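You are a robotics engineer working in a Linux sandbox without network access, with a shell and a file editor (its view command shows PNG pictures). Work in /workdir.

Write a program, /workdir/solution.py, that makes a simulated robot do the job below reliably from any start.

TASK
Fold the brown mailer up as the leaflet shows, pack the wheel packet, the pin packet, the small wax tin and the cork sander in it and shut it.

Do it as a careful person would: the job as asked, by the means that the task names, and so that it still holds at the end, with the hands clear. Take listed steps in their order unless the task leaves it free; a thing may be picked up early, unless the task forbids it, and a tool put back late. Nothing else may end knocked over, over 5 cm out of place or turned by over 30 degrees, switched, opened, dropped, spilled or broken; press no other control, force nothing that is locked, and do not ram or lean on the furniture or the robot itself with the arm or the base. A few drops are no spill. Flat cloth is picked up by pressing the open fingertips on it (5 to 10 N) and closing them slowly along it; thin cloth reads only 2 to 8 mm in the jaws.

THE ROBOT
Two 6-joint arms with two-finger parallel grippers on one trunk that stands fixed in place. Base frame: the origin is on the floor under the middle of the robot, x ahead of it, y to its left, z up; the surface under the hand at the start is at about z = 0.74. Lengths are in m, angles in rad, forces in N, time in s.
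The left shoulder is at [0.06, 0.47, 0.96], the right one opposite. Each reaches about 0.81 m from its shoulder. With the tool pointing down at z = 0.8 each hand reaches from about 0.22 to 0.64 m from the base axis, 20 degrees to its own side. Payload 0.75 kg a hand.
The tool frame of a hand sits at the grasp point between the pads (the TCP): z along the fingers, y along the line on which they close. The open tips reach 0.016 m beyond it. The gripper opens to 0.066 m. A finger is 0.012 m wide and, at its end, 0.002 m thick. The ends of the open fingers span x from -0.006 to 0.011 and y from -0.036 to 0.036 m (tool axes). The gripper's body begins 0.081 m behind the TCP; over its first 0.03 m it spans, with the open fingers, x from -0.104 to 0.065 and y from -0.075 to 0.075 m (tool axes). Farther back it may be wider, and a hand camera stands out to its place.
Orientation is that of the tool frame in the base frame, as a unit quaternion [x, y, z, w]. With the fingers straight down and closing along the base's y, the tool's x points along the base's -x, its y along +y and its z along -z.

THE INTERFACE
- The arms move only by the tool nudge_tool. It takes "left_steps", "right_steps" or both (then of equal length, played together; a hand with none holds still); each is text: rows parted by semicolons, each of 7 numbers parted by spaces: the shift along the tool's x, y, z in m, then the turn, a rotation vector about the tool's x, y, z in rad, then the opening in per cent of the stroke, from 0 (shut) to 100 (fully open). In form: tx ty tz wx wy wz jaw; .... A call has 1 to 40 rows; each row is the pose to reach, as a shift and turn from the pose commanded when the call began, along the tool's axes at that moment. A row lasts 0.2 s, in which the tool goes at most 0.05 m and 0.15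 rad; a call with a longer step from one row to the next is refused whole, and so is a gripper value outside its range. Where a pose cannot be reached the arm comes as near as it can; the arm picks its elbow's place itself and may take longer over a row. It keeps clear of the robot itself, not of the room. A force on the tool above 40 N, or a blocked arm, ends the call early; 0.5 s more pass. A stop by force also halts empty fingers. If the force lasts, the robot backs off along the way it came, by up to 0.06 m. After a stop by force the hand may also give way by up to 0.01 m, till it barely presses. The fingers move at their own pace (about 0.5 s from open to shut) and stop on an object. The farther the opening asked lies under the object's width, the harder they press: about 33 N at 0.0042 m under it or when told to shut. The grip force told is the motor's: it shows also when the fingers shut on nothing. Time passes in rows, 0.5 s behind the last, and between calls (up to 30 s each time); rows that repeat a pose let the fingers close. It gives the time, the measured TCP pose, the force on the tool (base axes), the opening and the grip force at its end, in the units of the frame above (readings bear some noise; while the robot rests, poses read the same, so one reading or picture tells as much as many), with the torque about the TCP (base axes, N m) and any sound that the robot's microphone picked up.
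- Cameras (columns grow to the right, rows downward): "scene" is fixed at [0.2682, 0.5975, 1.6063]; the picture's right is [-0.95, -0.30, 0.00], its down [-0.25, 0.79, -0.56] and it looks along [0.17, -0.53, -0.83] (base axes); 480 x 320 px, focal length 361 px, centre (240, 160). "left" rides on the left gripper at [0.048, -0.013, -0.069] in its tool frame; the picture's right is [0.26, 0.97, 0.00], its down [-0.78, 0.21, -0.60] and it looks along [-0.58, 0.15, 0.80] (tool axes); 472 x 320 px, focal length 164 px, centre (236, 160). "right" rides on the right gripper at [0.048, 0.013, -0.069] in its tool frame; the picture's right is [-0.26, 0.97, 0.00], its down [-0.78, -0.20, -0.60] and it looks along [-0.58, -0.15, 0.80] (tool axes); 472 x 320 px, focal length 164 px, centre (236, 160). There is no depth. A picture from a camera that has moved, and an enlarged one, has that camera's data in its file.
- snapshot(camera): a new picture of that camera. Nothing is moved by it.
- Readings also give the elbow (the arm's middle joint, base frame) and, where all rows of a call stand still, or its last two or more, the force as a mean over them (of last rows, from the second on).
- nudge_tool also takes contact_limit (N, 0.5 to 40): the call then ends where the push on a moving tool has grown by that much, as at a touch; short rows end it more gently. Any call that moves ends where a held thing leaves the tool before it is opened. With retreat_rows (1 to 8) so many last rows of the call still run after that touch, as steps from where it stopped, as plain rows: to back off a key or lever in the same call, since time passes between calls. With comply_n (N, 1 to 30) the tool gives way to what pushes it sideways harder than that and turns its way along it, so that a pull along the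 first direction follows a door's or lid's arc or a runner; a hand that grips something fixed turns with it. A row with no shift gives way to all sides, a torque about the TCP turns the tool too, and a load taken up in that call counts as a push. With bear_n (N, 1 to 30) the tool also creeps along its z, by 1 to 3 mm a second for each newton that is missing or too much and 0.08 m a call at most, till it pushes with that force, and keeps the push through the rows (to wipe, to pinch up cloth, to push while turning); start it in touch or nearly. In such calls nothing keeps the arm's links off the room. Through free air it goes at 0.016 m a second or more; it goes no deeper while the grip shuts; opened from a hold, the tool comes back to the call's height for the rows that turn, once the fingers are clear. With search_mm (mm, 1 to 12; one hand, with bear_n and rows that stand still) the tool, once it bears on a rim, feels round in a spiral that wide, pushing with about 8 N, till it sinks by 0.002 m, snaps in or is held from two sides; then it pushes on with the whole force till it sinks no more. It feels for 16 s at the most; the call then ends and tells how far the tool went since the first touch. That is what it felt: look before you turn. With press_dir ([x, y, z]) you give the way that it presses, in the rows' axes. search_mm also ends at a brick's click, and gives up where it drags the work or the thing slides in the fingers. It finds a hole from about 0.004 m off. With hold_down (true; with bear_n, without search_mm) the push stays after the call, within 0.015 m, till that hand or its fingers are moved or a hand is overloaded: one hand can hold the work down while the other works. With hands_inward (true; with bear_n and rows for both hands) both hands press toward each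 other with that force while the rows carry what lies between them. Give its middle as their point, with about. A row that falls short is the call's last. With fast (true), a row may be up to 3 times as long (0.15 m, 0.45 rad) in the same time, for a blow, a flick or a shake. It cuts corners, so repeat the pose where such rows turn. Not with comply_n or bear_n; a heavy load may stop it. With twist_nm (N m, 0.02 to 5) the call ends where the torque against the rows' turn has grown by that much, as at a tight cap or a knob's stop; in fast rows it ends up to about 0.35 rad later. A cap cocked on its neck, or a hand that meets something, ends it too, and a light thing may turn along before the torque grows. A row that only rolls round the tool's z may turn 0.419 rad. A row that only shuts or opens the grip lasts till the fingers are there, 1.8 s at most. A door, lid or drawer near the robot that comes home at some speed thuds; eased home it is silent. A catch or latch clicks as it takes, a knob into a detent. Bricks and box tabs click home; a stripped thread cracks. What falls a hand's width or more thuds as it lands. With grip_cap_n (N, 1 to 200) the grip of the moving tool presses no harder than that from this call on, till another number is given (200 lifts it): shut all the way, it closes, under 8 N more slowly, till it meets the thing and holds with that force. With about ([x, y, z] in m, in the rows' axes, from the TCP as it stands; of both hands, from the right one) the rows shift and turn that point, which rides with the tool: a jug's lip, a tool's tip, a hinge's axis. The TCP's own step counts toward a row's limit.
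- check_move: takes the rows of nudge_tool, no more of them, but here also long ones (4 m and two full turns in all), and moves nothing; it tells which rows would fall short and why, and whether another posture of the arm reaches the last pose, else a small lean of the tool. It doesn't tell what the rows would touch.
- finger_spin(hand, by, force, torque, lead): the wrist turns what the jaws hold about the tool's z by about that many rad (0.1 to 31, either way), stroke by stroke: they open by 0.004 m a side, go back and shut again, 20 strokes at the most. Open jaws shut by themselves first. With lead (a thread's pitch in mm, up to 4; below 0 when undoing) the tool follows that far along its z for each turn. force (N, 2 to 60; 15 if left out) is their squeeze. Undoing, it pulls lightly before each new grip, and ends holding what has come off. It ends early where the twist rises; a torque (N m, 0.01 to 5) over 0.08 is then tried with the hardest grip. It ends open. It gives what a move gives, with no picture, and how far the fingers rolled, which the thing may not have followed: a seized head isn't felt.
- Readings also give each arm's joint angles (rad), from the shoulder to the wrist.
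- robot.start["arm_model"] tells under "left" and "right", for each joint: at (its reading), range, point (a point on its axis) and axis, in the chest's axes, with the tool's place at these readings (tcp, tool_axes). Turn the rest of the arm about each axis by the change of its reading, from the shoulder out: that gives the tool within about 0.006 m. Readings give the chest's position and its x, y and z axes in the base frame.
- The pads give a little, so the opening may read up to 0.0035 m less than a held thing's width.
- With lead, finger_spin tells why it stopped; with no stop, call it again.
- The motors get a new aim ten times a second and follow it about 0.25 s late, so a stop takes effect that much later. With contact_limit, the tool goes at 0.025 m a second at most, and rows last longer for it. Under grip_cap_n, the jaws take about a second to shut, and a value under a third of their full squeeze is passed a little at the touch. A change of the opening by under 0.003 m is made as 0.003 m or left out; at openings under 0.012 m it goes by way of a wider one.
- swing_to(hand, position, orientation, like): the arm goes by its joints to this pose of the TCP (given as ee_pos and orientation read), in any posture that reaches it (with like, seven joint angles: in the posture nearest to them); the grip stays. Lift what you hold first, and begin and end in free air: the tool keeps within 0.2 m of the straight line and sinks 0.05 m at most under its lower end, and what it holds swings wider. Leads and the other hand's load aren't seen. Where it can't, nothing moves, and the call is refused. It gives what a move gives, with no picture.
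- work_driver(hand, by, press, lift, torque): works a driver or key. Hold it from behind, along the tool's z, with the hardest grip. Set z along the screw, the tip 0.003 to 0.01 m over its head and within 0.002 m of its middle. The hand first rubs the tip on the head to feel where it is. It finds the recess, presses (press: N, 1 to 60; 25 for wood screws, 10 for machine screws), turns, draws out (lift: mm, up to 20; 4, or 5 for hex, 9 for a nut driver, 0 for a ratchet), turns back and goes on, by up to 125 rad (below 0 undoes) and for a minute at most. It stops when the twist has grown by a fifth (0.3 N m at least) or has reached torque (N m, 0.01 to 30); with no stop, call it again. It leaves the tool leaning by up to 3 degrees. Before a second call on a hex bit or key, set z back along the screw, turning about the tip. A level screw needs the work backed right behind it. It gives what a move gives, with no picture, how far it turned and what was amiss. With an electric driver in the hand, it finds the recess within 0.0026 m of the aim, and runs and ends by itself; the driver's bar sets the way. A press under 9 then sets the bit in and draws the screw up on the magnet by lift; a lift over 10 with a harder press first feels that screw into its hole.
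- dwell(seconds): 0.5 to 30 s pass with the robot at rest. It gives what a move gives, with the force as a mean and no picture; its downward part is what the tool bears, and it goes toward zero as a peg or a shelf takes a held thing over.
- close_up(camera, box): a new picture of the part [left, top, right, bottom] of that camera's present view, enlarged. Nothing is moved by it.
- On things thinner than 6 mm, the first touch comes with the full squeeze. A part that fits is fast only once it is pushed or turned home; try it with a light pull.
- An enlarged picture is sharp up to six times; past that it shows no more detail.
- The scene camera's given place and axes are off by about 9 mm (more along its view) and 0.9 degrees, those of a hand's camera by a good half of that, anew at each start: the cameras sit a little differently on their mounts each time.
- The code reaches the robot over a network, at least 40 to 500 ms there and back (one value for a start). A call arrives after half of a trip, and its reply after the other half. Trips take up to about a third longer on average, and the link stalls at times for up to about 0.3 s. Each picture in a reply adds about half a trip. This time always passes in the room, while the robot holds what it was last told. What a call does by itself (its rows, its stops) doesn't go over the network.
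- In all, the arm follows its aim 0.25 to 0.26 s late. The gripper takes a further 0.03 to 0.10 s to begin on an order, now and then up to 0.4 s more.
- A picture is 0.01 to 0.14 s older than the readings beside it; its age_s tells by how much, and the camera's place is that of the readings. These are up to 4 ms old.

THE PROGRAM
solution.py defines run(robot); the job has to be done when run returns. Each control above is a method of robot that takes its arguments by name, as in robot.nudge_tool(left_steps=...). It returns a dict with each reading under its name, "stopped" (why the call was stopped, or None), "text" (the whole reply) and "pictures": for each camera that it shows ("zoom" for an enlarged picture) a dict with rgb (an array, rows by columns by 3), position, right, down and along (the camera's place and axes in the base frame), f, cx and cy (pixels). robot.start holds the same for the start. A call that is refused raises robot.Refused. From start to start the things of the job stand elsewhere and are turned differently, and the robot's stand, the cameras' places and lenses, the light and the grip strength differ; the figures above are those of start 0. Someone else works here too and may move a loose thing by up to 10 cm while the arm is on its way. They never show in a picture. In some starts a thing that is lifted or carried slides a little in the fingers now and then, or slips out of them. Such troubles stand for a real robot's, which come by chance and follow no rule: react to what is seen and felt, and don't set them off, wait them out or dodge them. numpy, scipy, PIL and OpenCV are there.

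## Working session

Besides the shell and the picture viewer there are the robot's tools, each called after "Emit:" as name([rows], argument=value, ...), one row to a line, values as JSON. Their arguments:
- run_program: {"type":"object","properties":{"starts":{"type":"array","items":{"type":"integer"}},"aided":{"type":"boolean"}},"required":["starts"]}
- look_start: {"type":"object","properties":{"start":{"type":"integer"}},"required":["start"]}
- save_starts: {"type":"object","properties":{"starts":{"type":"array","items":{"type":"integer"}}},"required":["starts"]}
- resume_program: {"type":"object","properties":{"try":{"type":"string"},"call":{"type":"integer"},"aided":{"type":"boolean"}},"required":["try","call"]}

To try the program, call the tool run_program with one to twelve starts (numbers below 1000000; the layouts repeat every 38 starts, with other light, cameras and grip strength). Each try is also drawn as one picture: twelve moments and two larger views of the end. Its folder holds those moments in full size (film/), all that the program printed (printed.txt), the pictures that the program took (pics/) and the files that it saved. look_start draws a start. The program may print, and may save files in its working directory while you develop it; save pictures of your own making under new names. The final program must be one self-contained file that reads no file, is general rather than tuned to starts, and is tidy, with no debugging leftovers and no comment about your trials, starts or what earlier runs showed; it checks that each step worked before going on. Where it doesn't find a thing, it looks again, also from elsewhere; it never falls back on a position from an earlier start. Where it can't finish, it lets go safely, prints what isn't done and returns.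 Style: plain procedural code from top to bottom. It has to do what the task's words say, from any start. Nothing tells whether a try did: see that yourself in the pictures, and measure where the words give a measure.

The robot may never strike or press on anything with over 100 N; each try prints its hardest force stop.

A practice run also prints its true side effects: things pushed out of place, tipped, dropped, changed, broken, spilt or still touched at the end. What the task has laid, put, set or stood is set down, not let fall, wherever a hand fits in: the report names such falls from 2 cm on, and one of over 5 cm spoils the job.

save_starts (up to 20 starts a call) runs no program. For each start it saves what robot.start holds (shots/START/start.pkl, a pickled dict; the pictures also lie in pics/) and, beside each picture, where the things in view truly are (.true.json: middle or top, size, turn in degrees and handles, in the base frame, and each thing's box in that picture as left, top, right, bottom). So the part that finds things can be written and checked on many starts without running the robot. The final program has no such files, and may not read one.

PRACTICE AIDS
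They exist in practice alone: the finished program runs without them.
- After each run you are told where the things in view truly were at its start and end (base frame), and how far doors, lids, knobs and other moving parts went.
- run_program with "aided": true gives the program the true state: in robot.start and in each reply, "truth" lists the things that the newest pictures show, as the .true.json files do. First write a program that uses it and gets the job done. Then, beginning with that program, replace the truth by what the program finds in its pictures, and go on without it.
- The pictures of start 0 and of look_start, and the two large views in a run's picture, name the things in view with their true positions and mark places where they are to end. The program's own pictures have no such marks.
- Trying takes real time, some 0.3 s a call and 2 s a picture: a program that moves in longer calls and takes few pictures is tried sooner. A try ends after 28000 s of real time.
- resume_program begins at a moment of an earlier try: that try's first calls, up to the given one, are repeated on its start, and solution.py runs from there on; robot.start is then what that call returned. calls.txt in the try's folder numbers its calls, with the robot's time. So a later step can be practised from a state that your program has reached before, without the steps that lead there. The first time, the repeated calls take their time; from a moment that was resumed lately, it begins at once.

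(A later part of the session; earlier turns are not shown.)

```bash
cd /workdir && cat src/sight.py src/roam.py
```

```text
# ---------------------------------------------------------------- fitting the mailer to pictures

def as_view(h, picture):
    """A hand picture with what the fit needs: how far each pixel is card (+) or table (-), and the arm's readings."""
    rgb = picture['rgb'].astype(np.float32)
    soft = cv2.GaussianBlur(rgb, (0, 0), 0.9)
    if S[h]['gap'] > 0.06:  # the open fingers fill the lower corners, and they are grey
        fingers = np.vstack([soft[200:, :150].reshape(-1, 3), soft[200:, -150:].reshape(-1, 3)]) + 4
        fingers = fingers[fingers[:, 1] >= min(29, np.percentile(fingers[:, 1], 70))]
        S[h]['casts'].append(np.median(fingers / fingers[:, 1:2], axis=0))
    cast = np.median(S[h]['casts'], axis=0).astype(np.float32)
    rgb, soft = rgb / cast, soft / cast
    blown = picture['rgb'][..., 0] > 249  # card in full light
    tone = np.where(blown, 0.2, np.log((soft[..., 0] + 10) / (soft[..., 1] + 10)))
    contrast = np.where(blown, 40, rgb[..., 0] - rgb[..., 1])
    card = np.sign(tone) * np.clip((np.abs(tone) - 0.05) / 0.07, 0, 1)
    _, labels, stats, _ = cv2.connectedComponentsWithStats(np.uint8(card < -0.5))
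    table = np.zeros(card.shape, np.uint8)
    green = np.uint8((card < -0.5) & (stats[labels, cv2.CC_STAT_AREA] > 700))
    if green.any():
        cv2.fillConvexPoly(table, cv2.convexHull(cv2.findNonZero(green)), 1)
    table = cv2.dilate(table, np.ones((11, 11)))
    p, R = pose_of(h, S[h]['q'])
    view = dict(h=h, q=S[h]['q'].copy(), f=picture['f'], middle=np.array([picture['cx'], picture['cy']]) - 0.5,
                at=R.T @ (picture['position'] - p), axes=R.T @ np.column_stack([picture[k] for k in ('right', 'down', 'along')]),
                rgb=cv2.GaussianBlur(rgb, (0, 0), 0.6), contrast=cv2.GaussianBlur(contrast, (0, 0), 0.7))
    at, axes = camera(view)
    rows, columns = np.indices(card.shape)
    rays = np.dstack([columns - view['middle'][0], rows - view['middle'][1], 0 * rows + view['f']]) / view['f']
    ahead = at[0] + rays @ axes[0] * (TABLE - at[2]) / np.minimum(rays @ axes[2], -0.01)
    card *= table * ((ahead > S['edge']) | (card < 0))  # the floor is as brown as the card
    return dict(view, table=table, card=card, rays=rays, shade=np.log(view['rgb'].mean(2) + 10))


def camera(view):
    """The true place and axes of the camera that took the view."""
    a = S[view['h']]
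    p, R = pose_of(view['h'], view['q'] + a['off'])
    return p + R @ (view['at'] + a['mount'][:3]), R @ rotv(a['mount'][3:]) @ view['axes']


def pixels(view, X):
    return view['middle'] + view['f'] * X[..., :2] / np.maximum(X[..., 2:], 0.01)


def sample(image, at, order=1):
    return map_coordinates(image, [at[..., 1], at[..., 0]], order=order)


def bare(views, X):
    """Which of the points X show the bare table in some view."""
    cameras = [camera(view) for view in views]
    return np.any([sample(view['card'], pixels(view, (X - at) @ axes)) < -0.5 for view, (at, axes) in zip(views, cameras)], axis=0)


def placed():
    """Each panel's axes (for mm) and origin in the base frame."""
    c, B = box_frame()
    return [(B @ M / 1000, c + B @ t / 1000) for M, t in fold(BOX).values()]


OUTLINES = [np.array([(u, v, CARD / 2) for u, v in panel[3]]) for panel in PANELS.values()]


def render(view, panels, shrink=1):
    """Which panel (from 1 on) each pixel shows if the mailer is as believed, and the panels' mean shades."""
    at, axes = camera(view)
    card, shade, rays = (view[key][::shrink, ::shrink] for key in ('card', 'shade', 'rays'))
    shown, nearness = np.zeros(card.shape, np.uint8), np.zeros(card.shape)
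    for k, (outline, (M, t)) in enumerate(zip(OUTLINES, panels)):
        X, normal = (outline @ M.T + t - at) @ axes, M[:, 2] @ axes
        if X[:, 2].min() < 0.02:
            X = np.linspace(X, np.roll(X, -1, 0), 20, axis=1).reshape(-1, 3)
            X = X[X[:, 2] > 0.02]
        if len(X) > 2:
            inside = np.nonzero(cv2.fillPoly(0 * shown, [np.int32(pixels(view, X) / shrink * 16)], 1, shift=4))
            near = np.clip(rays[inside] @ normal / (X[0] @ normal + 1e-12), 1 / X[:, 2].max(), 1 / X[:, 2].min())
            shown[inside] = np.where(near > nearness[inside], k + 1, shown[inside])
            nearness[inside] = np.maximum(near, nearness[inside])
    which, size = shown[card > 0.5], len(OUTLINES) + 1
    return shown, np.bincount(which, shade[card > 0.5], size) / np.maximum(np.bincount(which, minlength=size), 1)


def overlap(views):
    """Card less table under the believed mailer, in pixels; card counts little where it isn't of its panel's shade."""
    panels, total = placed(), 0
    for view in views:
        shown, means = render(view, panels, 2)
        card, shade = (view[key][::2, ::2][shown > 0] for key in ('card', 'shade'))
        odd = np.clip((np.abs(shade - means[shown[shown > 0]]) - 0.05) / 0.2, 0, 1)
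        total += 4 * float(np.minimum(card, card * (1 - 0.8 * odd)).sum())
    return total


def climb(views, free, rounds=4):
    """Change the free values, each (store, key, step), by ever smaller steps while the overlap grows."""
    best = overlap(views)
    for scale in 0.5 ** np.arange(rounds):
        for _ in range(12):
            before = best
            for store, key, step in free:
                for way in (1, -1):
                    store[key] += way * step * scale
                    score = overlap(views)
                    if score > best + 8:
                        best = score
                        break
                    store[key] -= way * step * scale
            if best == before:
                break
    return best


def rim_points():
    """Points along every panel's rim, with the panel's number and the rim's direction."""
    rows = []
    for k, outline in enumerate(OUTLINES):
        for a, b in zip(outline, np.roll(outline, -1, 0)):
            n = int(np.linalg.norm(b - a) / 4)
            points = [a + (b - a) * (i + 0.5) / n for i in range(n)]
            rows += [(k, *p, *unit(b - a)) for p in points if abs(p[0]) < 213 or abs(p[1]) < 16]
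    rows = np.array(rows)
    return rows[:, 0].astype(int), rows[:, 1:4], rows[:, 4:]


RIM_PANEL, RIM, RIM_WAY = rim_points()
PARENT = np.array([0, 0] + [list(PANELS).index(PANELS[name][0]) + 1 for name in CREASES])  # numbered as in render


def rim_pixels(view, panels, which, points):
    at, axes = camera(view)
    M, t = (np.array(part)[which] for part in zip(*panels))
    return pixels(view, (np.einsum('nij,nj->ni', M, points) + t - at) @ axes)


def match_edges(view, reach):
    """Pair the rim points that should show with the steps within reach: from card to table, or from light card to dark."""
    panels = placed()
    shown, means = render(view, panels)
    at = rim_pixels(view, panels, RIM_PANEL, RIM)
    along = rim_pixels(view, panels, RIM_PANEL, RIM + RIM_WAY) - at
    length = np.linalg.norm(along, axis=1) + 1e-9
    normal = along[:, ::-1] * [1, -1] / length[:, None]
    a, a2, b, b2 = (sample(shown, at + normal * s, 0) for s in (2, 4, -2, -4))
    free_a, free_b = a + a2 == 0, b + b2 == 0
    facing = np.array([UP] + [M[:, 2] * 1000 for M, _ in panels])
    inner = (a == a2) & (b == b2) & ~free_a & ~free_b & ((a == RIM_PANEL + 1) | (b == RIM_PANEL + 1))
    inner &= (np.abs(means[a] - means[b]) > 0.15) & ((facing[a] * facing[b]).sum(1) < 0.9)
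    normal[np.where(inner, means[a] > means[b], free_b)] *= -1
    keep = (inner | (free_a != free_b)) & (np.abs(at - view['middle']) < view['middle'] - 3).all(1) & (length < 8)
    sharp = (PARENT[a] != b) & (PARENT[b] != a)  # across a crease the shade may change by degrees
    which, points, at, normal, inner, sharp, length = (x[keep] for x in (RIM_PANEL, RIM, at, normal, inner, sharp, length))
    outward = ((rim_pixels(view, panels, which, points + UP) - at) * normal).sum(1)
    points = points + (np.sign(outward) * ~inner)[:, None] * UP * CARD / 2
    at = rim_pixels(view, panels, which, points)
    s = np.arange(-reach - 2.5, reach + 2.6, 0.5)
    ray = at[:, None] + normal[:, None] * s[:, None]
    signal, card = np.where(inner[:, None], 80 * sample(view['shade'], ray), sample(view['contrast'], ray)), sample(view['card'], ray)
    drop = signal[:, 4:-6] - signal[:, 6:-4]
    step = drop * ((card[:, :-10] > 0.3) & (card[:, 10:] * np.where(inner, 1, -1)[:, None] > 0.3))
    peak = (step * (1 - 0.3 * np.abs(s[5:-5]) / reach)).argmax(1)
    top = step[np.arange(len(peak)), peak]
    near = np.clip(drop - 0.6 * top[:, None], 0, None) * (np.abs(np.arange(drop.shape[1]) - peak[:, None]) < 5)
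    shift = near @ s[5:-5] / (near.sum(1) + 1e-9)
    found = top > 3
    seen, inside, outside = found & (np.abs(shift) < 2), card[:, len(s) // 2 - 7], card[:, len(s) // 2 + 7]
    return dict(which=which[found], points=points[found], normal=normal[found], goal=(at + normal * shift[:, None])[found],
                weight=(np.minimum(1, 2 * length) * np.where(inner, 0.5, 1))[found], seen=which[seen],
                wrong=which[(inside < -0.5) | (outside > 0.5) & ~seen & (~inner | sharp & (inside > 0.5))])


def refine(views, free, reaches=(8, 5, 3, 2)):
    """Fit the free values, each (store, key, spread), to the edges in the views."""
    moved = np.zeros(len(free))
    for reach in reaches:
        edges = [match_edges(view, reach) for view in views]

        def misses():
            panels = placed()
            return np.concatenate([((rim_pixels(view, panels, e['which'], e['points']) - e['goal']) * e['normal']).sum(1)
                                   for view, e in zip(views, edges)])

        miss, J = misses(), []
        for store, key, s in free:
            store[key] += s * 1e-3
            J.append((misses() - miss) * 1e3)
            store[key] -= s * 1e-3
        J, change = np.array(J).T, np.zeros(len(free))
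        for _ in range(6):
            scale = max(0.6, reach / 4)
            weight = np.concatenate([e['weight'] for e in edges]) / (scale ** 2 + (miss + J @ change) ** 2) / 4
            H = J.T @ (J * weight[:, None]) + np.eye(len(free))
            change = -np.linalg.solve(H, J.T @ (weight * miss) + moved)
        moved += change
        for (store, key, s), d in zip(free, change):
            store[key] += d * s


def agreement(views):
    """How many rim points lie on an edge that is seen, and how many where the picture says otherwise."""
    edges = [match_edges(view, 2) for view in views]
    return sum(len(e['seen']) for e in edges), sum(len(e['wrong']) for e in edges)


# ---------------------------------------------------------------- moving about and looking

def face_points():
    """Points spread over every panel, with the panel's number."""
    rows = []
    for k, outline in enumerate(OUTLINES):
        low, high = outline.min(0), outline.max(0)
        rows += [(k, u, v, CARD / 2) for u in np.arange(low[0] + 6, high[0], 10) for v in np.arange(low[1] + 6, high[1], 10)
                 if cv2.pointPolygonTest(np.float32(outline[:, :2]), (u, v), False) > 0]
    rows = np.array(rows)
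    return np.r_[rows[:, 0].astype(int), RIM_PANEL], np.r_[rows[:, 1:], RIM]


FACE_PANEL, FACE = face_points()


def balls(h, q, jaw):
    """The middles and radii of balls that enclose the hand and the forearm."""
    parts = [(0, s * (jaw / 2 + y), -z, r) for s in (1, -1) for y, z, r in ((2, 4, 5), (5, 16, 10), (9, 33, 15), (13, 53, 20), (16, 75, 25))]
    parts += [(0, y, -102, 21) for y in (-60, -30, 0, 30, 60)]
    parts += [(50, -13 * SIDE[h], -99, 21), (-10, 0, -132, 32), (-52, 0, -134, 28), (-90, 0, -134, 30), (0, 0, -175, 40), (0, 0, -216, 42)]
    parts = np.array(parts) / 1000
    P, R = tip_pose(h, q)
    X = P + parts[:, :3] @ R.T
    elbow = shoulder(h) + UPPER * (rotv(UP * -SIDE[h] * q[0]) @ rotv([0, q[1] + BEND, 0]))[:, 2]
    return np.r_[X, np.linspace(X[-1], elbow, 6)[1:]], np.r_[parts[:, 3], [0.045] * 5]


def surroundings(h, but=None):
    """What an arm has to keep clear of: the mailer and the goods as points, and the other arm as balls."""
    M, t = (np.array(part)[FACE_PANEL] for part in zip(*placed()))
    points = [np.einsum('nij,nj->ni', M, FACE) + t]
    for name, (place, yaw) in THINGS.items():
        if name != but:
            face = np.stack(np.meshgrid(*[np.linspace(-0.5, 0.5, 7)] * 2, [0]), -1).reshape(-1, 3) * GOODS[name] / 1000
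            points.append(place + face @ yawed(yaw).T)
    other = 'right' if h == 'left' else 'left'
    return cKDTree(np.vstack(points)), balls(other, S[other]['q'], S[other]['jaw'])


def room(h, q, jaw, around):
    """The least distance of the arm from the mailer, the goods, the other arm, the table, the robot's stand and the leaflet."""
    tree, (others, radii) = around
    X, r = balls(h, q, jaw)
    height = X[:, 2] - TABLE
    gaps = [tree.query(X)[0], (np.linalg.norm(X[:, None] - others, axis=2) - radii).min(1) - 0.02, height,
            np.maximum(X[:, 0] - 0.18, X[:, 2] - 0.835), 0.61 - X[:, 0] + 0.3 * height]
    return (np.min(gaps, axis=0) - r).min()


def upright(R):
    axis = np.cross(R[:, 2], -UP)
    return rotv(axis / (np.linalg.norm(axis) + 1e-9) * np.arccos(np.clip(-R[2, 2], -1, 1))) @ R


def travel(h, P, R, jaw):
    """Take the hand through free air to a pose, by the first of some ways that keeps clear of everything."""
    start, goal = S[h]['want'], reading_for(h, P, R)
    if goal is None:
        raise Trouble('the %s arm cannot reach %s' % (h, np.round(P, 3)))
    around, wide = surroundings(h), max(jaw, S[h]['jaw'])
    need = [min(0.025, room(h, q, wide, around) - 0.002) for q in (start, goal)]

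    def stops(P, R):
        yield None
        for rise, axes in ((0.04, R), (0.09, upright(R)), (0.17, upright(R))):
            for aside in (0, D(0, -0.07, 0), unit((P - W(0, 30, 0)) * [1, 1, 0]) * 0.07):
                if easy(h, P + UP * rise + aside, axes):
                    yield reading_for(h, P + UP * rise + aside, axes)

    ways = [[start] + [q for q in (a, b) if q is not None] + [goal] for a in stops(*aim(h)) for b in stops(P, R)]
    ways.sort(key=lambda way: np.linalg.norm(np.diff(way, axis=0) * [3, 3, 3, 1, 1, 0.5], axis=1).sum() + 0.1 * len(way))
    best, ends = (-9, None), [aim(h)[0], P]
    for way in ways:
        rows, spare = [q for a, b in zip(way, way[1:]) for q in sweep(h, a, b) + [b]], 9
        for q in rows:
            asked = min(0.025, *[n + 0.25 * np.linalg.norm(tip_pose(h, q)[0] - end) for n, end in zip(need, ends)])
            spare = min(spare, room(h, q, wide, around) - asked)
            if spare < best[0]:
                break
        if spare > best[0]:
            best = spare, rows
        if spare > 0:
            break
    play(h, [(q, jaw) for q in best[1][:-1]], learn=True)


def lift_off(h):
    if S[h]['pressing']:
        settle(h)
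        away(h, UP * 0.035)


def park(h):
    """Take the hand out of the other's way."""
    lift_off(h)
    P = np.array([0.33, 0.58, 0.98]) if h == 'left' else np.array([0.35, -0.35, 0.95])
    if np.linalg.norm(aim(h)[0] - P) > 0.02:
        travel(h, P, frame(-UP, np.cross(UP, P - shoulder(h))), S[h]['jaw'])


def snapshot(h):
    call('dwell', seconds=0.5)
    return as_view(h, call('snapshot', camera=h)['pictures'][h])


def gaze(h, target, way, tilt, distance, spins=range(-150, 151, 30)):
    """A view of the target, looking as nearly as the arm can along the level way; a list of one, or none."""
    a, options = S[h], []
    for aside, steeper, farther in np.ndindex(5, 3, 2):
        d = leaning(yawed(20 * (aside - 2)) @ way, tilt - 10 * steeper)
        for spin in spins:
            R = frame(d, np.cross(UP, target - shoulder(h))) @ yawed(spin * SIDE[h]) @ frame(a['ray'], [0, 1, 0]).T
            P = target - d * (distance + 0.05 * farther) + R @ (TIP - a['lens'])
            if easy(h, P, R):
                q = reading_for(h, P, R)
                options.append((abs(aside - 2) + steeper + farther + 0.3 * np.abs(q - a['want']).max(), q))
    around = surroundings(h)
    for _, q in sorted(options, key=lambda option: option[0]):
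        if room(h, q, 66, around) > 0.03:
            travel(h, *tip_pose(h, q), 66)
            return [snapshot(h)]
    return []


def fits(views, share):
    seen, wrong = agreement(views)
    return seen > 40 * len(views) and wrong < share * seen


ROUND = {  # azimuth from the arm's own direction, tilt, distance and spin of the views that calibrate each arm
    'left': [(-30, 40, 0.38, -150), (-30, 40, 0.38, 90), (0, 17, 0.42, 0), (-120, 40, 0.26, -150), (90, 40, 0.26, -30),
             (-60, 40, 0.32, -60), (0, 40, 0.26, 60), (120, 20, 0.26, 90), (-90, 40, 0.26, 60), (60, 40, 0.26, -120)],
    'right': [(30, 40, 0.32, 30), (-30, 40, 0.26, -30), (0, 40, 0.38, -120), (-60, 40, 0.38, -150), (0, 40, 0.38, 150), (30, 20, 0.38, 150)]}


def survey(h, target, some):
    return [view for azimuth, tilt, distance, spin in some
            for view in gaze(h, target, yawed(azimuth * SIDE[h]) @ (target - shoulder(h)), tilt, distance, [spin])]


def table_edge(views):
    """How far ahead the table surely begins."""
    for x in np.arange(0.16, 0.32, 0.005):
        if bare(views, np.linspace([x, -0.3, TABLE], [x, 0.6, TABLE], 90)).mean() > 0.3:
            break
    return x + 0.008


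def calibrate():
    """Find the flat blank, and from it the errors of the joints' readings and of the cameras' mounts."""
    place = [(BOX, 'x', 0.05), (BOX, 'y', 0.05), (BOX, 'yaw', 10)]
    errors = {h: [(S[h]['off'], k, s) for k, s in enumerate((0.02, 0.012, 0.012, 0.07, 0.03, 0.05))]
              + [(S[h]['mount'], k, 0.007) for k in range(6)] for h in SIDE}
    for x, y in ((0.37, 0.2), (0.37, 0.3), (0.35, 0.1), (0.37, 0.2)):
        park('right')
        views, guesses = survey('left', np.array([x, y, TABLE]), ROUND['left'][:3]), []
        for yaw in range(-180, 180, 30):
            BOX.update(x=x, y=y, yaw=yaw)
            S['left']['off'][:] = S['left']['mount'][:] = 0
            climb(views, [(BOX, 'x', 0.06), (BOX, 'y', 0.06), (BOX, 'yaw', 12)], 3)
            refine(views, place + errors['left'][:6], (20, 12, 8, 5, 3))
            guesses.append((np.subtract(*agreement(views)), dict(BOX), S['left']['off'].copy()))
        score, box, S['left']['off'][:] = max(guesses, key=lambda guess: guess[0])
        BOX.update(box)
        if score < 100:
            continue
        target = np.clip(W(0, 30, 0), [0.33, 0.14, 0], [0.40, 0.26, 1])
        views += survey('left', target, ROUND['left'][3:])
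        refine(views, place + errors['left'], (16, 12, 8, 5, 3, 2))
        park('left')
        more = survey('right', target - [0, 0.1, 0], ROUND['right'])
        park('right')
        refine(more, errors['right'], (24, 24, 16, 12, 8, 5, 3, 2))
        refine(views + more, place + errors['left'] + errors['right'], (3, 2, 2, 2))
        if len(more) > 3 and sum(not fits([view], 0.3) for view in views + more) < 3:
            S['edge'] = table_edge(views + more)
            return
    raise Trouble('the flat mailer was not found')


def scan(views, name, expected):
    """Give a crease the angle that suits the views best; tells by how many pixels that beats quite other angles."""
    angles, scores = np.array([a for a in expected + np.arange(-120, 121, 6) if -70 < a < 130]), []
    for BOX[name] in angles:
        scores.append(overlap(views))
    best = np.argmax(scores - 0.4 * len(views) * np.abs(angles - expected))
    BOX[name] = angles[best]
    return scores[best] - np.max(scores, where=np.abs(angles - angles[best]) > 25, initial=-1e9)


def fit_mailer(views, loose):
    """Fit the mailer's place and creases to the views; the loose creases may be far from what is expected."""
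    expected = dict(BOX)
    place = [(BOX, 'x', 0.016), (BOX, 'y', 0.016), (BOX, 'yaw', 6)]
    free = [name for name in CREASES if name not in LOCKED]
    loose, walls = [name for name in loose if name in free], [name for name in ('front', 'back') if name in free and BOX[name] > 20]
    climb(views, place, 3)
    for _ in range(2):
        margins = [scan(views, name, expected[name]) for name in loose]
        climb(views, place + [(BOX, name, 6) for name in walls], 3)
    refine(views, place + [(BOX, name, 10 if name in loose else 2) for name in free])
    return fits(views, 0.15) and (len(views) > 2 or min(margins, default=99) > 60)


def look(*loose, su=-1):
    """Find the mailer anew, mainly from its side su, with the angles of the loose creases."""
    expected, views = dict(BOX), []
    distance = 0.33 if BOX['back'] > 30 and BOX['lid'] < 60 else 0.27
    for way, farther in (((0, 1), 0), ((-su, 0), 0), ((su, 0), 0), ((-su, 1), 0.1), ((su, 1), 0.1), ((-su, -1), 0.1)):
        views = views[-2:] + gaze('left', W(su * 40, 0, 20), D(*way, 0), 35, distance + farther)
        for doubts in (loose, CREASES)[:len(views) - 1]:
            if fit_mailer(views, doubts):
                return
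            BOX.update(expected)
    raise Trouble('the mailer was not found again')
```

```bash
cd /workdir && cat src/goods.py src/pack.py src/lid.py src/dbg.py src/mk.py; cat dev/t.py dev/o.sh
```

```text
# ---------------------------------------------------------------- finding the goods

GOODS = {'small wax tin': (40, 40, 17), 'pin packet': (56, 22, 18), 'wheel packet': (52, 36, 18), 'cork sander': (48, 26, 18)}
THINGS = {}  # for each that has been found: the middle of its top face, and its heading
BOARD = 0.016


def plan(views, name, X, grain):
    """The views laid onto the level grid X: the direction of edges (doubled, as complex numbers) and the thing's colour."""
    edges, colour, count = 0, 0, 0
    for view in views:
        at, axes = camera(view)
        px = pixels(view, (X - at) @ axes).astype(np.float32)
        rgb = cv2.remap(view['rgb'], px[..., 0], px[..., 1], cv2.INTER_LINEAR)
        shown = cv2.erode(cv2.remap(view['table'], px[..., 0], px[..., 1], cv2.INTER_NEAREST), np.ones((3, 3)))
        down, across = np.gradient(np.sqrt(rgb), grain, axis=(0, 1))
        slope = across + 1j * down
        edges = edges + shown * (slope ** 2).sum(2) / ((np.abs(slope) ** 2).sum(2) + 0.3 ** 2)
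        r, g, b = np.log(rgb + 10).transpose(2, 0, 1)
        like = {'wheel packet': b - g, 'pin packet': r - g - np.abs(g - b)}.get(name, np.minimum(g - b, 2 * (r - g) + 0.1))
        colour, count = colour + shown * np.clip(like / 0.3, 0, 1), count + shown
    count = np.maximum(count, len(views) / 2)
    return edges / count, np.float32(colour / count)


def match_thing(views, name, middle, radius, yaws, grain):
    """The best match of the thing's top face in the level plane through middle: its score, place and heading."""
    steps = np.arange(-radius - 34, radius + 34.1, grain) / 1000
    X = middle + np.stack(np.broadcast_arrays(steps[None], steps[:, None], 0), -1)
    edges, colour = plan(views, name, X, grain)
    allowed = (np.abs(X - middle).max(-1) <= radius / 1000) & (X[..., 0] < 0.6)
    length, width, _ = GOODS[name]
    grid = np.arange(-int(34 / grain), int(34 / grain) + 1) * grain
    best, glare = (0, middle, yaws[0]), 0.7 * (len(views) == 1)  # a single view may show no colour for glare
    for yaw in yaws if length != width else [0]:
        z = (grid[None] + 1j * grid[:, None]) * np.exp(-1j * np.radians(yaw))
        a, b = np.abs(z.real) - length / 2, np.abs(z.imag) - width / 2
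        out, normal = (np.abs(z) - 18.5, z ** 2 / (np.abs(z) ** 2 + 1e-9)) if length == width else (np.maximum(a, b), np.sign(a - b))
        normal = normal * np.exp(2j * np.radians(yaw))
        score = np.clip(cv2.filter2D(colour, -1, (out < -3) / (out < -3).sum()) / 0.35, glare, 1) * allowed
        for side in ((a > b) & (z.real > 0), (a > b) & (z.real < 0), (a <= b) & (z.imag > 0), (a <= b) & (z.imag < 0)):
            rim = side * np.exp(-(out / max(1, grain)) ** 2)
            kernel = rim * normal / rim.sum()
            fit = sum(cv2.filter2D(np.float32(part(edges)), -1, part(kernel)) for part in (np.real, np.imag))
            score = score * np.clip(fit + 0.05, 0, 1) ** 0.25
        if score.max() > best[0]:
            best = score.max(), X[np.unravel_index(score.argmax(), score.shape)], yaw
    return best


# ---------------------------------------------------------------- packing

SPOTS = {  # where each thing goes in the mailer, and the tilt that keeps the hand off the lid
    'small wax tin': (34, 24, 28), 'pin packet': (-26, 27, 28), 'wheel packet': (-29.5, -18, 4), 'cork sander': (31.5, -17, 4)}


def bare_share(views, middle, radii):
    """How much of some rings round middle shows the bare table."""
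    return bare(views, middle + np.array([(r * np.cos(a), r * np.sin(a), 0) for r in radii for a in np.arange(0, 6.28, 0.2)])).mean()


def in_mailer(place):
    u, v, _ = (place - W(0, 4, 0)) @ box_frame()[1] * 1000
    return abs(u) < 71 and abs(v) < 43


def spot_thing(h, name, middle, radius, distance, least):
    """Look for a thing round middle from three sides; notes its place if it is there."""
    park('right' if h == 'left' else 'left')
    views = [view for turn in (0, 80, -80) for view in gaze(h, middle, yawed(turn) @ (middle - shoulder(h)), 20, distance)]
    if not views:
        return False
    top = TABLE + GOODS[name][2] / 1000
    _, place, yaw = max((match_thing(views, name, np.array([*middle[:2], top + z]), radius, range(0, 180, 10), 2) for z in (0, BOARD)),
                        key=lambda match: match[0])
    place[2] = top + (CARD / 1000 if in_mailer(place) else 0 if bare_share(views, place, [0.04]) > 0.55 else BOARD)
    score, place, yaw = match_thing(views, name, place, 10, yaw + np.arange(-9, 10, 1.5), 1)
    rival = {'cork sander': 'small wax tin', 'small wax tin': 'cork sander'}.get(name)
    if score < least or rival and match_thing(views, rival, place, 14, range(0, 180, 10), 1)[0] > score:
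        return False
    THINGS[name] = place, yaw
    return True


def find_thing(name):
    """Look where the thing was last, or else all over the table."""
    for wide in (None, (0.4, -0.13), (0.38, 0.15), (0.4, -0.3), (0.38, 0.33), (0.4, -0.05)):
        if wide and not spot_thing('left' if wide[1] > 0.05 else 'right', name, np.array([*wide, TABLE]), 200, 0.32, 0.2):
            continue
        if name in THINGS:
            place = THINGS.pop(name)[0]
            if spot_thing('left' if place[1] > 0.05 else 'right', name, place, 120, 0.23, 0.35):
                return
    raise Trouble('the %s was not found' % name)


def grip_point(name):
    return THINGS[name][0] - UP * (GOODS[name][2] - 9) / 1000


def route(h, name, R0, ahead, P1, R1, width):
    """The poses that carry a thing from where it lies by way of ahead to P1, or None if the arm can't do that."""
    P0, turn = grip_point(name), turn_of(R1 @ R0.T)
    start = np.array([*P0[:2], max(ahead[2], P0[2] + 0.02)])
    points = [(P0, R0)] + [(start + (ahead - start) * s, rotv(turn * s) @ R0) for s in np.linspace(0, 1, 25)] + [(P1, R1)]
    if not all(easy(h, *point) for point in points) or room(h, reading_for(h, P0, R0), min(66, width + 14), surroundings(h, name)) < 0.001:
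        return None
    return [(*point, 0) for point in points]


def route_in(name):
    """How the left hand can put the thing into the mailer: gripped end to end, which will be along the mailer."""
    (u, v, tilt), (length, width, _) = SPOTS[name], GOODS[name]
    R1 = frame(leaning(D(0, 1, 0), tilt), D(1, 0, 0))
    turn = (THINGS[name][1] - BOX['yaw'] + 90) % 180 - 90
    for turn in (0, 40, -40, 80, -80) if length == width else (turn, turn - 180 * np.sign(turn)):
        points = route('left', name, yawed(turn) @ R1, W(u, min(v - 25 * (tilt > 10), 0), 82), W(u, v, CARD + 8.5), R1, length)
        if points:
            return points, length
    return None


def route_over(name):
    """How the right hand can bring the thing to a bare place that the left hand reaches."""
    views = gaze('right', np.array([0.37, 0.1, TABLE]), np.array([0.5, 1, 0]), 30, 0.28)
    spots = [np.array([x, y, TABLE]) for y in (0.12, 0.14, 0.1, 0.16) for x in (0.35, 0.33, 0.37, 0.31, 0.39, 0.41)]
    spots = [spot for spot in spots if views and bare_share(views, spot, [0.015, 0.03, 0.045]) > 0.97]
    (length, width, _), yaw = GOODS[name], THINGS[name][1]
    for tilt in (10, 20, 0, 30):
        for closing in (90, -90, 0, 180):
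            for spot in spots:
                for lean, heading in [(lean, BOX['yaw'] + k) for lean in (90, -90) for k in (0, 180, 30, 210, -30, 150)]:
                    R0 = frame(leaning(yawed(yaw + closing + lean)[:, 0], tilt), yawed(yaw + closing)[:, 0])
                    R1, across_it = yawed(heading - yaw) @ R0, width if closing % 180 else length
                    points = easy('right', spot, R1) and route('right', name, R0, spot + UP * 0.053, spot + UP * 0.0085, R1, across_it)
                    if points:
                        return points, across_it
    raise Trouble('the %s is out of reach' % name)


def move_thing(h, name, points, width):
    """Pick the thing up, carry it through the points and set it down. Gives False if it wasn't there or slipped."""
    (place, yaw), (P, R, _) = THINGS[name], points[0]
    park('right' if h == 'left' else 'left')
    travel(h, P - R[:, 2] * 0.05, R, min(66, width + 20))
    score, seen, _ = match_thing([snapshot(h)], name, place, 30, yaw + np.arange(-6, 7, 3), 1)
    if score < 0.2 or np.linalg.norm(seen - place) > 0.007:
        return False
    go(h, P - R[:, 2] * 0.02, step=0.015, learn=True)
    go(h, P, jaw=min(66, width + 14), step=0.008)
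    held = abs(grip(h, 0, 18) - width + 1.5) < 4
    if held:
        held = follow(h, points[1:-1], 0.02, holding=True) and follow(h, points[-1:], 0.008, holding=True) and abs(S[h]['gap'] * 1000 - width + 1.5) < 4
    P1, R1 = aim(h)
    THINGS[name] = np.array([*P1[:2], points[-1][0][2] + 0.009]), yaw + np.degrees(turn_of(R1 @ R.T)[2])
    grip(h, min(66, width + 6), 18)
    away(h, -R1[:, 2] * 0.08)
    return held


def pack(name):
    for _ in range(9):
        find_thing(name)
        if in_mailer(THINGS[name][0]):
            return
        if not route_in(name):
            move_thing('right', name, *route_over(name))
            continue
        move_thing('left', name, *route_in(name))
        look()
    raise Trouble('the %s would not go in' % name)


# ---------------------------------------------------------------- wings, flap and lid

def across(a, b, z):
    """The hand pointing along z, one fingertip at b and the other over or under a."""
    d = a - b
    d = d - UP * (d @ z) / z[2]
    return b + d / 2, frame(z, -d), np.linalg.norm(d) * 1000


def lid_angles(**angles):
    return {'back': BOX['back'], 'lid': BOX['lid'], **angles}


def twist_pose(su, angle, loose=0):
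    """One finger in front of the lid, the other behind the wing."""
    wing = named('wing', su)
    angles = lid_angles(**{wing: angle})
    a = on_panel('lid', (su * np.interp(angle, [0, 40], [64, 55]), 185), angles, -10 - loose)
    b = on_panel(wing, (su * 116, 186), angles, np.interp(angle, [0, 90], [13, 3]) + loose)
    return across(a, b, leaning(D(-su * 0.5, 1, 0), 24))


def wing_pose(su, angle):
    """One finger behind the lid, the other outside the wing."""
    wing = named('wing', su)
    angles, off = lid_angles(**{wing: angle}), 8 * np.cos(np.radians(angle / 2))
    a, b = on_panel('lid', (su * 56, 190), angles, off), on_panel(wing, (su * 112, 190), angles, off)
    return across(a, b, unit(D(-su * np.interp(angle, [40, 110], [0.25, 0.45]), -np.interp(angle, [40, 150], [0.24, 0]), -1)))


def fold_wing(su):
    """Twist the wing half way in, then squeeze it flat onto the lid, so that it springs back square."""
    wing = named('wing', su)
    for _ in range(5):
        if BOX[wing] > 82:
            return
        hold_down(-su)
        if BOX[wing] < 35:
            approach(twist_pose(su, 0, 10), D(su * 0.05, 0, 0), 0.02)
            follow('left', [twist_pose(su, e) for e in range(0, 116, 5)] + [twist_pose(su, e, 3) for e in range(100, 39, -10)])
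            away('left', UP * 0.045 + D(0, -0.015, 0))
            away('left', D(su * 0.08, 0, 0))
            BOX[wing] = 55
        else:
            approach(wing_pose(su, 35), D(su * 0.02, 0.025, 0), 0.02)
            follow('left', [wing_pose(su, e) for e in [*range(40, 173, 3), *range(160, 59, -10)]])
            away('left', D(su * 0.05, 0.03, 0.03))
            BOX[wing] = 92
        look(wing, su=su)
    raise Trouble('a wing would not stay in')


def crease_pose(lid, flap, jaw=0):
    """The fingers along the flap, their tips near its crease."""
    return panel_pose(('flap', (0, 238), (0, -1), -1), lid_angles(lid=lid, flap=flap), jaw)


def crease_flap():
    for _ in range(4):
        if BOX['flap'] > 42:
            return
        hold_down(1, (88, -32), 30)
        start = BOX['lid'], BOX['flap']
        approach(crease_pose(*start, 40), D(-0.1, 0, 0), 0.02)
        pinch(CARD)
        lead([crease_pose(*row) for row in stages([start, (-6, max(20, start[1])), (-14, 60), (-16, 112)], 10)])
        grip('left', 20)
        follow('left', [crease_pose(*row, 24) for row in stages([(-16, 112), (-3, 55)], 10)])
        away('left', -aim('left')[1][:, 2] * 0.06)
        BOX['flap'] = 54
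        look('lid', 'flap')
    raise Trouble('the flap would not stay bent')


def flap_pose(lid, flap, tilt):
    """One fingertip on the flap, the other on the lid or behind it."""
    angles = lid_angles(lid=lid, flap=flap)
    b = on_panel('flap', (0, 254.3), angles, 0.5)
    R = frame(leaning(D(0, 1, 0), tilt), D(0, 1, 0))
    normal = D(*fold(angles)['lid'][0][:, 2])
    gap = min(56, 1000 * (on_panel('lid', (0, 200), angles, 0.5) - b) @ normal / (R[:, 1] @ normal) + np.interp(flap, [40, 95], [20, 0]))
    return b + R[:, 1] * gap / 2000, R, gap


def shutting_pose(lid, v, z):
    """One fingertip on the lid, the other clear of the flap and the front wall."""
    a, b = on_panel('lid', (0, 194), lid_angles(lid=lid), 0.5), W(0, v, z)
    return (a + b) / 2, frame(np.cross(a - b, D(1, 0, 0)), a - b), np.linalg.norm(a - b) * 1000


FOLD_IN = [(-3, 35, -18), (4, 60, -20), (12, 85, -24), (14, 105, -20), (14, 125, -13), (16, 125, -11)]  # lid, flap, the hand's tilt
LOWER = [(52, 125, 24), (62, 125, 33), (69, 120, 38)]
SHUT = [(69, -44, 69), (73, -60, 70), (80, -78, 66), (87, -83, 60)]  # lid, and the place of the outer fingertip


def tuck_flap():
    """Squeeze the flap toward the lid and bring the lid down, so that the flap enters behind the front wall."""
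    hold_down(1, (88 if BOX['lid'] < 15 else 94, -32), 30)
    path = np.array(FOLD_IN, float)
    if BOX['lid'] > 8:
        path[:2, 1] = 50, 75
        path += np.outer(np.maximum(0, min(BOX['lid'], 48) + np.array([-4, 2, 4, 4, 0, 0]) - path[:, 0]), [1, 0, 1])
    P, R, jaw = flap_pose(*path[0])
    approach((P, R, jaw), -R[:, 2] * 0.03, 0.03)
    follow('left', [flap_pose(*row) for row in stages(path, 6)])
    BOX.update(lid=path[-1, 0], flap=120)
    park('right')
    follow('left', [flap_pose(*row) for row in stages([path[-1]] + LOWER, 6)])
    lower = UP * (aim('left')[0] - tip('left'))  # by which the lid holds the hand back
    follow('left', [(P + lower, R, jaw) for P, R, jaw in [flap_pose(*LOWER[-1])] * 4 + [shutting_pose(*row) for row in stages(SHUT, 5)]])
    away('left', D(0, 0.02, 0.07))
    BOX.update(lid=85, flap=92)


def press_lid():
    P = W(0, -38, 62)
    R = handy('left', P, leaning(D(0, 1, 0), 5), D(1, 0, 0))
    travel('left', P + UP * 0.08, R, 40)
    follow('left', [(P + UP * z, R, 40) for z in np.arange(0.05, 0.001, -0.003)])
    press('left', 12)
    away('left', UP * 0.08)
    BOX.update(lid=90, flap=90)


def shut_lid():
    """The lid springs half open unless the flap is inside the front wall."""
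    for _ in range(6):
        tucked = BOX['lid'] > 60
        if tucked:
            press_lid()
        else:
            tuck_flap()
        look('lid', 'flap')
        if tucked and BOX['lid'] > 86:
            return
    raise Trouble('the lid would not stay shut')




# ---- development only ----
import pickle, sys, copy
np.set_printoptions(precision=1, suppress=True, linewidth=200)
LOG=[]; TR={}; SEEN=[]; LAST={}; N=[0]; VIEWS=[]
OUT=open('out.txt','w')
_print=print
def print(*a):
    OUT.write(' '.join(str(x) for x in a)+'\n'); OUT.flush()
    if str(a[0]).startswith(('Trouble','Not','The mailer')): _print(*a)
SHORT={'front wall':'front','back wall':'back','lid':'lid','tuck flap':'flap'}
for _s,_t in(('left','L'),('right','R')):
    SHORT.update({_s+' outer wall':'outer'+_t,_s+' wall top':'top'+_t,_s+' inner wall':'inner'+_t,_s+' front ear':'earF'+_t,_s+' back ear':'earB'+_t,_s+' lid wing':'wing'+_t})
def _truth(r):
    if 'truth' in r:
        SEEN.clear()
        for t in r['truth']:
            n=t['name'].replace('brown mailer ',''); n=SHORT.get(n,n); TR[n]=t; SEEN.append(n)
def chain():
    f=sys._getframe(2); o=[]
    while f and f.f_code.co_name not in('attempt','run'):
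        if f.f_code.co_name[0]!='_' and f.f_code.co_name not in('call','play','<listcomp>','<genexpr>'): o.append(f.f_code.co_name)
        f=f.f_back
    return o[::-1]
def boxerr():
    m=TR.get('brown mailer')
    if not m or 'brown mailer' not in SEEN: return ''
    d=(np.array(m['centre'])-W(0,0,1.5))@box_frame()[1]*1000
    return '| box %.0f %.0f %.0f y%.0f t%d'%(*d,(m['yaw']-BOX['yaw']+180)%360-180,m['tilt'])
def changed():
    o=[]
    for n in SEEN:
        if 'now' in TR[n]:
            if abs(TR[n]['now']-LAST.get(n,0))>1.5: o.append('%s=%.0f'%(n,TR[n]['now'])); LAST[n]=TR[n]['now']
        elif n in GOODS:
            c=np.array(TR[n]['centre'])
            c2=(c-TR['brown mailer']['centre'])@yawed(TR['brown mailer']['yaw']) if 'brown mailer' in TR else c
            if n in LAST and abs(c-LAST[n]).max()>.003 and abs(c2-LAST[n+'2']).max()>.003: o.append('%s=%s y%.0f t%d'%(n[:5],np.round((c-W(0,0,0))@box_frame()[1]*1000),TR[n]['yaw'],TR[n]['tilt'])); LAST[n]=c; LAST[n+'2']=c2
            LAST.setdefault(n,c); LAST.setdefault(n+'2',c2)
    return ' '.join(o)
_call0=call
def call(name,**args):
    r=_call0(name,**args); _truth(r); N[0]+=1; c=chain()
    if name=='nudge_tool' or name=='swing_to':
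        h=args.get('hand') or ('left' if 'left_steps' in args else 'right'); ch=changed()
        extra=' '.join([l for l in r['text'].split('\n') if l.startswith('heard')]+([r['stopped'].replace('the commanded pose is now the measured one','').replace('stopped in ','').replace(' hand)',')')[:90]] if r['stopped'] else [])+([r['text'][r['text'].index('out of reach'):][50:150]] if 'out of reach' in r['text'] else []))
        if ch or extra or not ('travel' in c or 'land' in c or 'settle' in c):
            print('  #%d'%N[0],'>'.join(c[1:] or c),h[0],(tip(h)-W(0,0,0))@box_frame()[1]*1000,'F%d,%d,%d'%tuple(S[h]['f']@box_frame()[1]),'g%.1f'%(S[h]['gap']*1000),boxerr(),ch,extra)
    return r
_as_view0=as_view
def as_view(h,picture):
    v=_as_view0(h,picture); v['n']=N[0]
    VIEWS.append(dict(n=N[0],h=h,q=v['q'],gap=S[h]['gap'],chain=chain(),picture={k:x for k,x in picture.items() if k!='rgb'},png=cv2.imencode('.png',picture['rgb'])[1],truth={k:TR[k] for k in SEEN},box=dict(BOX),things=dict(THINGS)))
    return v
STATES={}
def _keep(tag):
    STATES[N[0]]=dict(tag=tag,LOCKED=set(LOCKED),BOX=dict(BOX),THINGS=dict(THINGS),S={k:(copy.deepcopy(v) if k in SIDE else v) for k,v in S.items() if k!='robot'})
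_fit0=fit_mailer
def fit_mailer(views,loose):
    e=dict(BOX); ok=_fit0(views,loose); LOG.append(dict(views=[v['n'] for v in views],loose=loose,expected=e,got=dict(BOX),ok=ok))
    bad=' '.join('%s=%.0f(%.0f)'%(n,BOX[n],TR[n]['now']) if n in SEEN else '%s=%.0f'%(n,BOX[n]) for n in CREASES if (n in loose and len(loose)<8) or (n in SEEN and abs(BOX[n]-TR[n]['now'])>5))
    print('#%d LOOK'%N[0],'ok' if ok else 'BAD',agreement(views),'%.3f %.3f %.1f'%(BOX['x'],BOX['y'],BOX['yaw']),boxerr(),bad); _keep('look')
    return ok
_match0=match_thing
def match_thing(views,name,middle,radius,yaws,grain):
    r=_match0(views,name,middle,radius,yaws,grain); t=TR.get(name)
    print('#%d MATCH'%N[0],name,len(views),radius,'%.2f'%r[0],r[1]*1000,'%.0f'%r[2],*(['err',(r[1]-t['centre'])*1000-[0,0,9],'%.0f'%((r[2]-t['yaw']+90)%180-90)] if t else []))
    return r
_attempt0=attempt
def attempt(step,*args):
    print('#%d STEP'%N[0],step.__name__,*args); _keep('step'); return _attempt0(step,*args)
_cal0=calibrate
def calibrate():
    _cal0(); print('#%d CAL'%N[0],'%.3f %.3f %.1f'%(BOX['x'],BOX['y'],BOX['yaw']),boxerr(),*[np.degrees(S[h]['off']) for h in SIDE])
FINE={}
_play0=play
def play(h,rows,**o):
    n=next((FINE[c] for c in chain() if c in FINE),0) if 'bear_n' not in o and 'travel' not in chain() else 0
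    if not n: return _play0(h,rows,**o)
    return all(_play0(h,rows[i:i+n],**o) for i in range(0,len(rows),n))
def save(): pickle.dump(dict(fits=LOG,views=VIEWS,states=STATES,cal={h:{k:S[h][k] for k in('off','mount','casts')} for h in SIDE}),open('log.pkl','wb'))
_run0=run; _steps0=steps
RESUME=None; FIRST=0; UPTO=99
def steps(): return _steps0()[FIRST:UPTO]
def run(robot):
    global calibrate,begin
    if RESUME:
        def begin(robot):
            S.update(robot=robot); st=pickle.loads(RESUME); N[0]=st['n']
            for k,v in st['S'].items(): S[k]=v
            BOX.update(st['BOX']); THINGS.update(st['THINGS']); LOCKED.update(st.get('LOCKED',()))
        def calibrate(): pass
    try: _run0(robot)
    finally: save()
"""mk.py [final] | [upto=N] [run=R start=S call=N first=K]  -> solution.py"""
import sys,pickle,glob,py_compile
o=dict(a.split('=') if '=' in a else (a,1) for a in sys.argv[1:])
src=''.join(open('/workdir/src/%s.py'%f).read() for f in 'head kin arm model sight goods roam work pack lid main'.split())
if 'final' not in o:
    src+=open('/workdir/src/dbg.py').read()
    if 'upto' in o: src+='UPTO=%s\n'%o['upto']
    if 'run' in o:
        d=glob.glob('/workdir/runs/%03d_start%s'%(int(o['run']),o.get('start','*')))[0]; L=pickle.load(open(d+'/log.pkl','rb'))['states']
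        n=int(o['call']); st=dict(L[n],n=n)
        src+='FIRST=%s\nRESUME=%r\n'%(o['first'],pickle.dumps(st,2))
    if 'fine' in o: src+='FINE=%r\n'%{k.split(':')[0]:int(k.split(':')[1]) for k in o['fine'].split(',')}
    if 'extra' in o: src+=open(o['extra']).read()
open('/workdir/solution.py','w').write(src); py_compile.compile('/workdir/solution.py',doraise=True)
"""t.py RUN : calls per step, troubles, bad looks"""
import sys,glob,re
for d in sorted(glob.glob('/workdir/runs/%03d_start*'%int(sys.argv[1]))):
    try: L=open(d+'/out.txt').read().split('\n')
    except OSError: print(d,'no out'); continue
    o=[]; n=0; bad=0
    for l in L:
        m=re.match(r'\s*#(\d+)',l)
        if m: n=int(m[1])
        if ' STEP ' in l:
            w=l.split(); o.append('%s@%d'%(w[2].replace('_side','').replace('raise_','').replace('fold_','').replace('_mailer','').replace('slide_',''),n))
        elif l.startswith('Trouble'): o.append('\n   !!%d %s\n  '%(n,l[9:100]))
        elif 'LOOK BAD' in l: bad+=1
        elif l.startswith(('Not','The mailer','While')): o.append('\n   => '+l[:70])
        elif ' CAL ' in l: o.append(re.sub(r' +',' ',l)[:150]+'\n  ')
    print(d.split('/')[-1],' '.join(o),'| end',n,'badlooks',bad)
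# o.sh RUN START [from-call] [to-call] [grep -v pattern]
f=$(ls -d /workdir/runs/$(printf %03d $1)_start$2)/out.txt
awk -v a=${3:-0} -v b=${4:-99999} '{ if (match($0,/#[0-9]+/)) n=substr($0,RSTART+1,RLENGTH-1)+0; if (n>=a && n<=b) print }' $f | grep -v "${5:-heights\|>pinch>}" | sed -E 's/>go>follow//; s/np.float64//g; s/ +/ /g; s/\[ /[/; s/stopped in row [0-9]+ \([a-z ]+\): //' | cut -c1-${W:-150}
```

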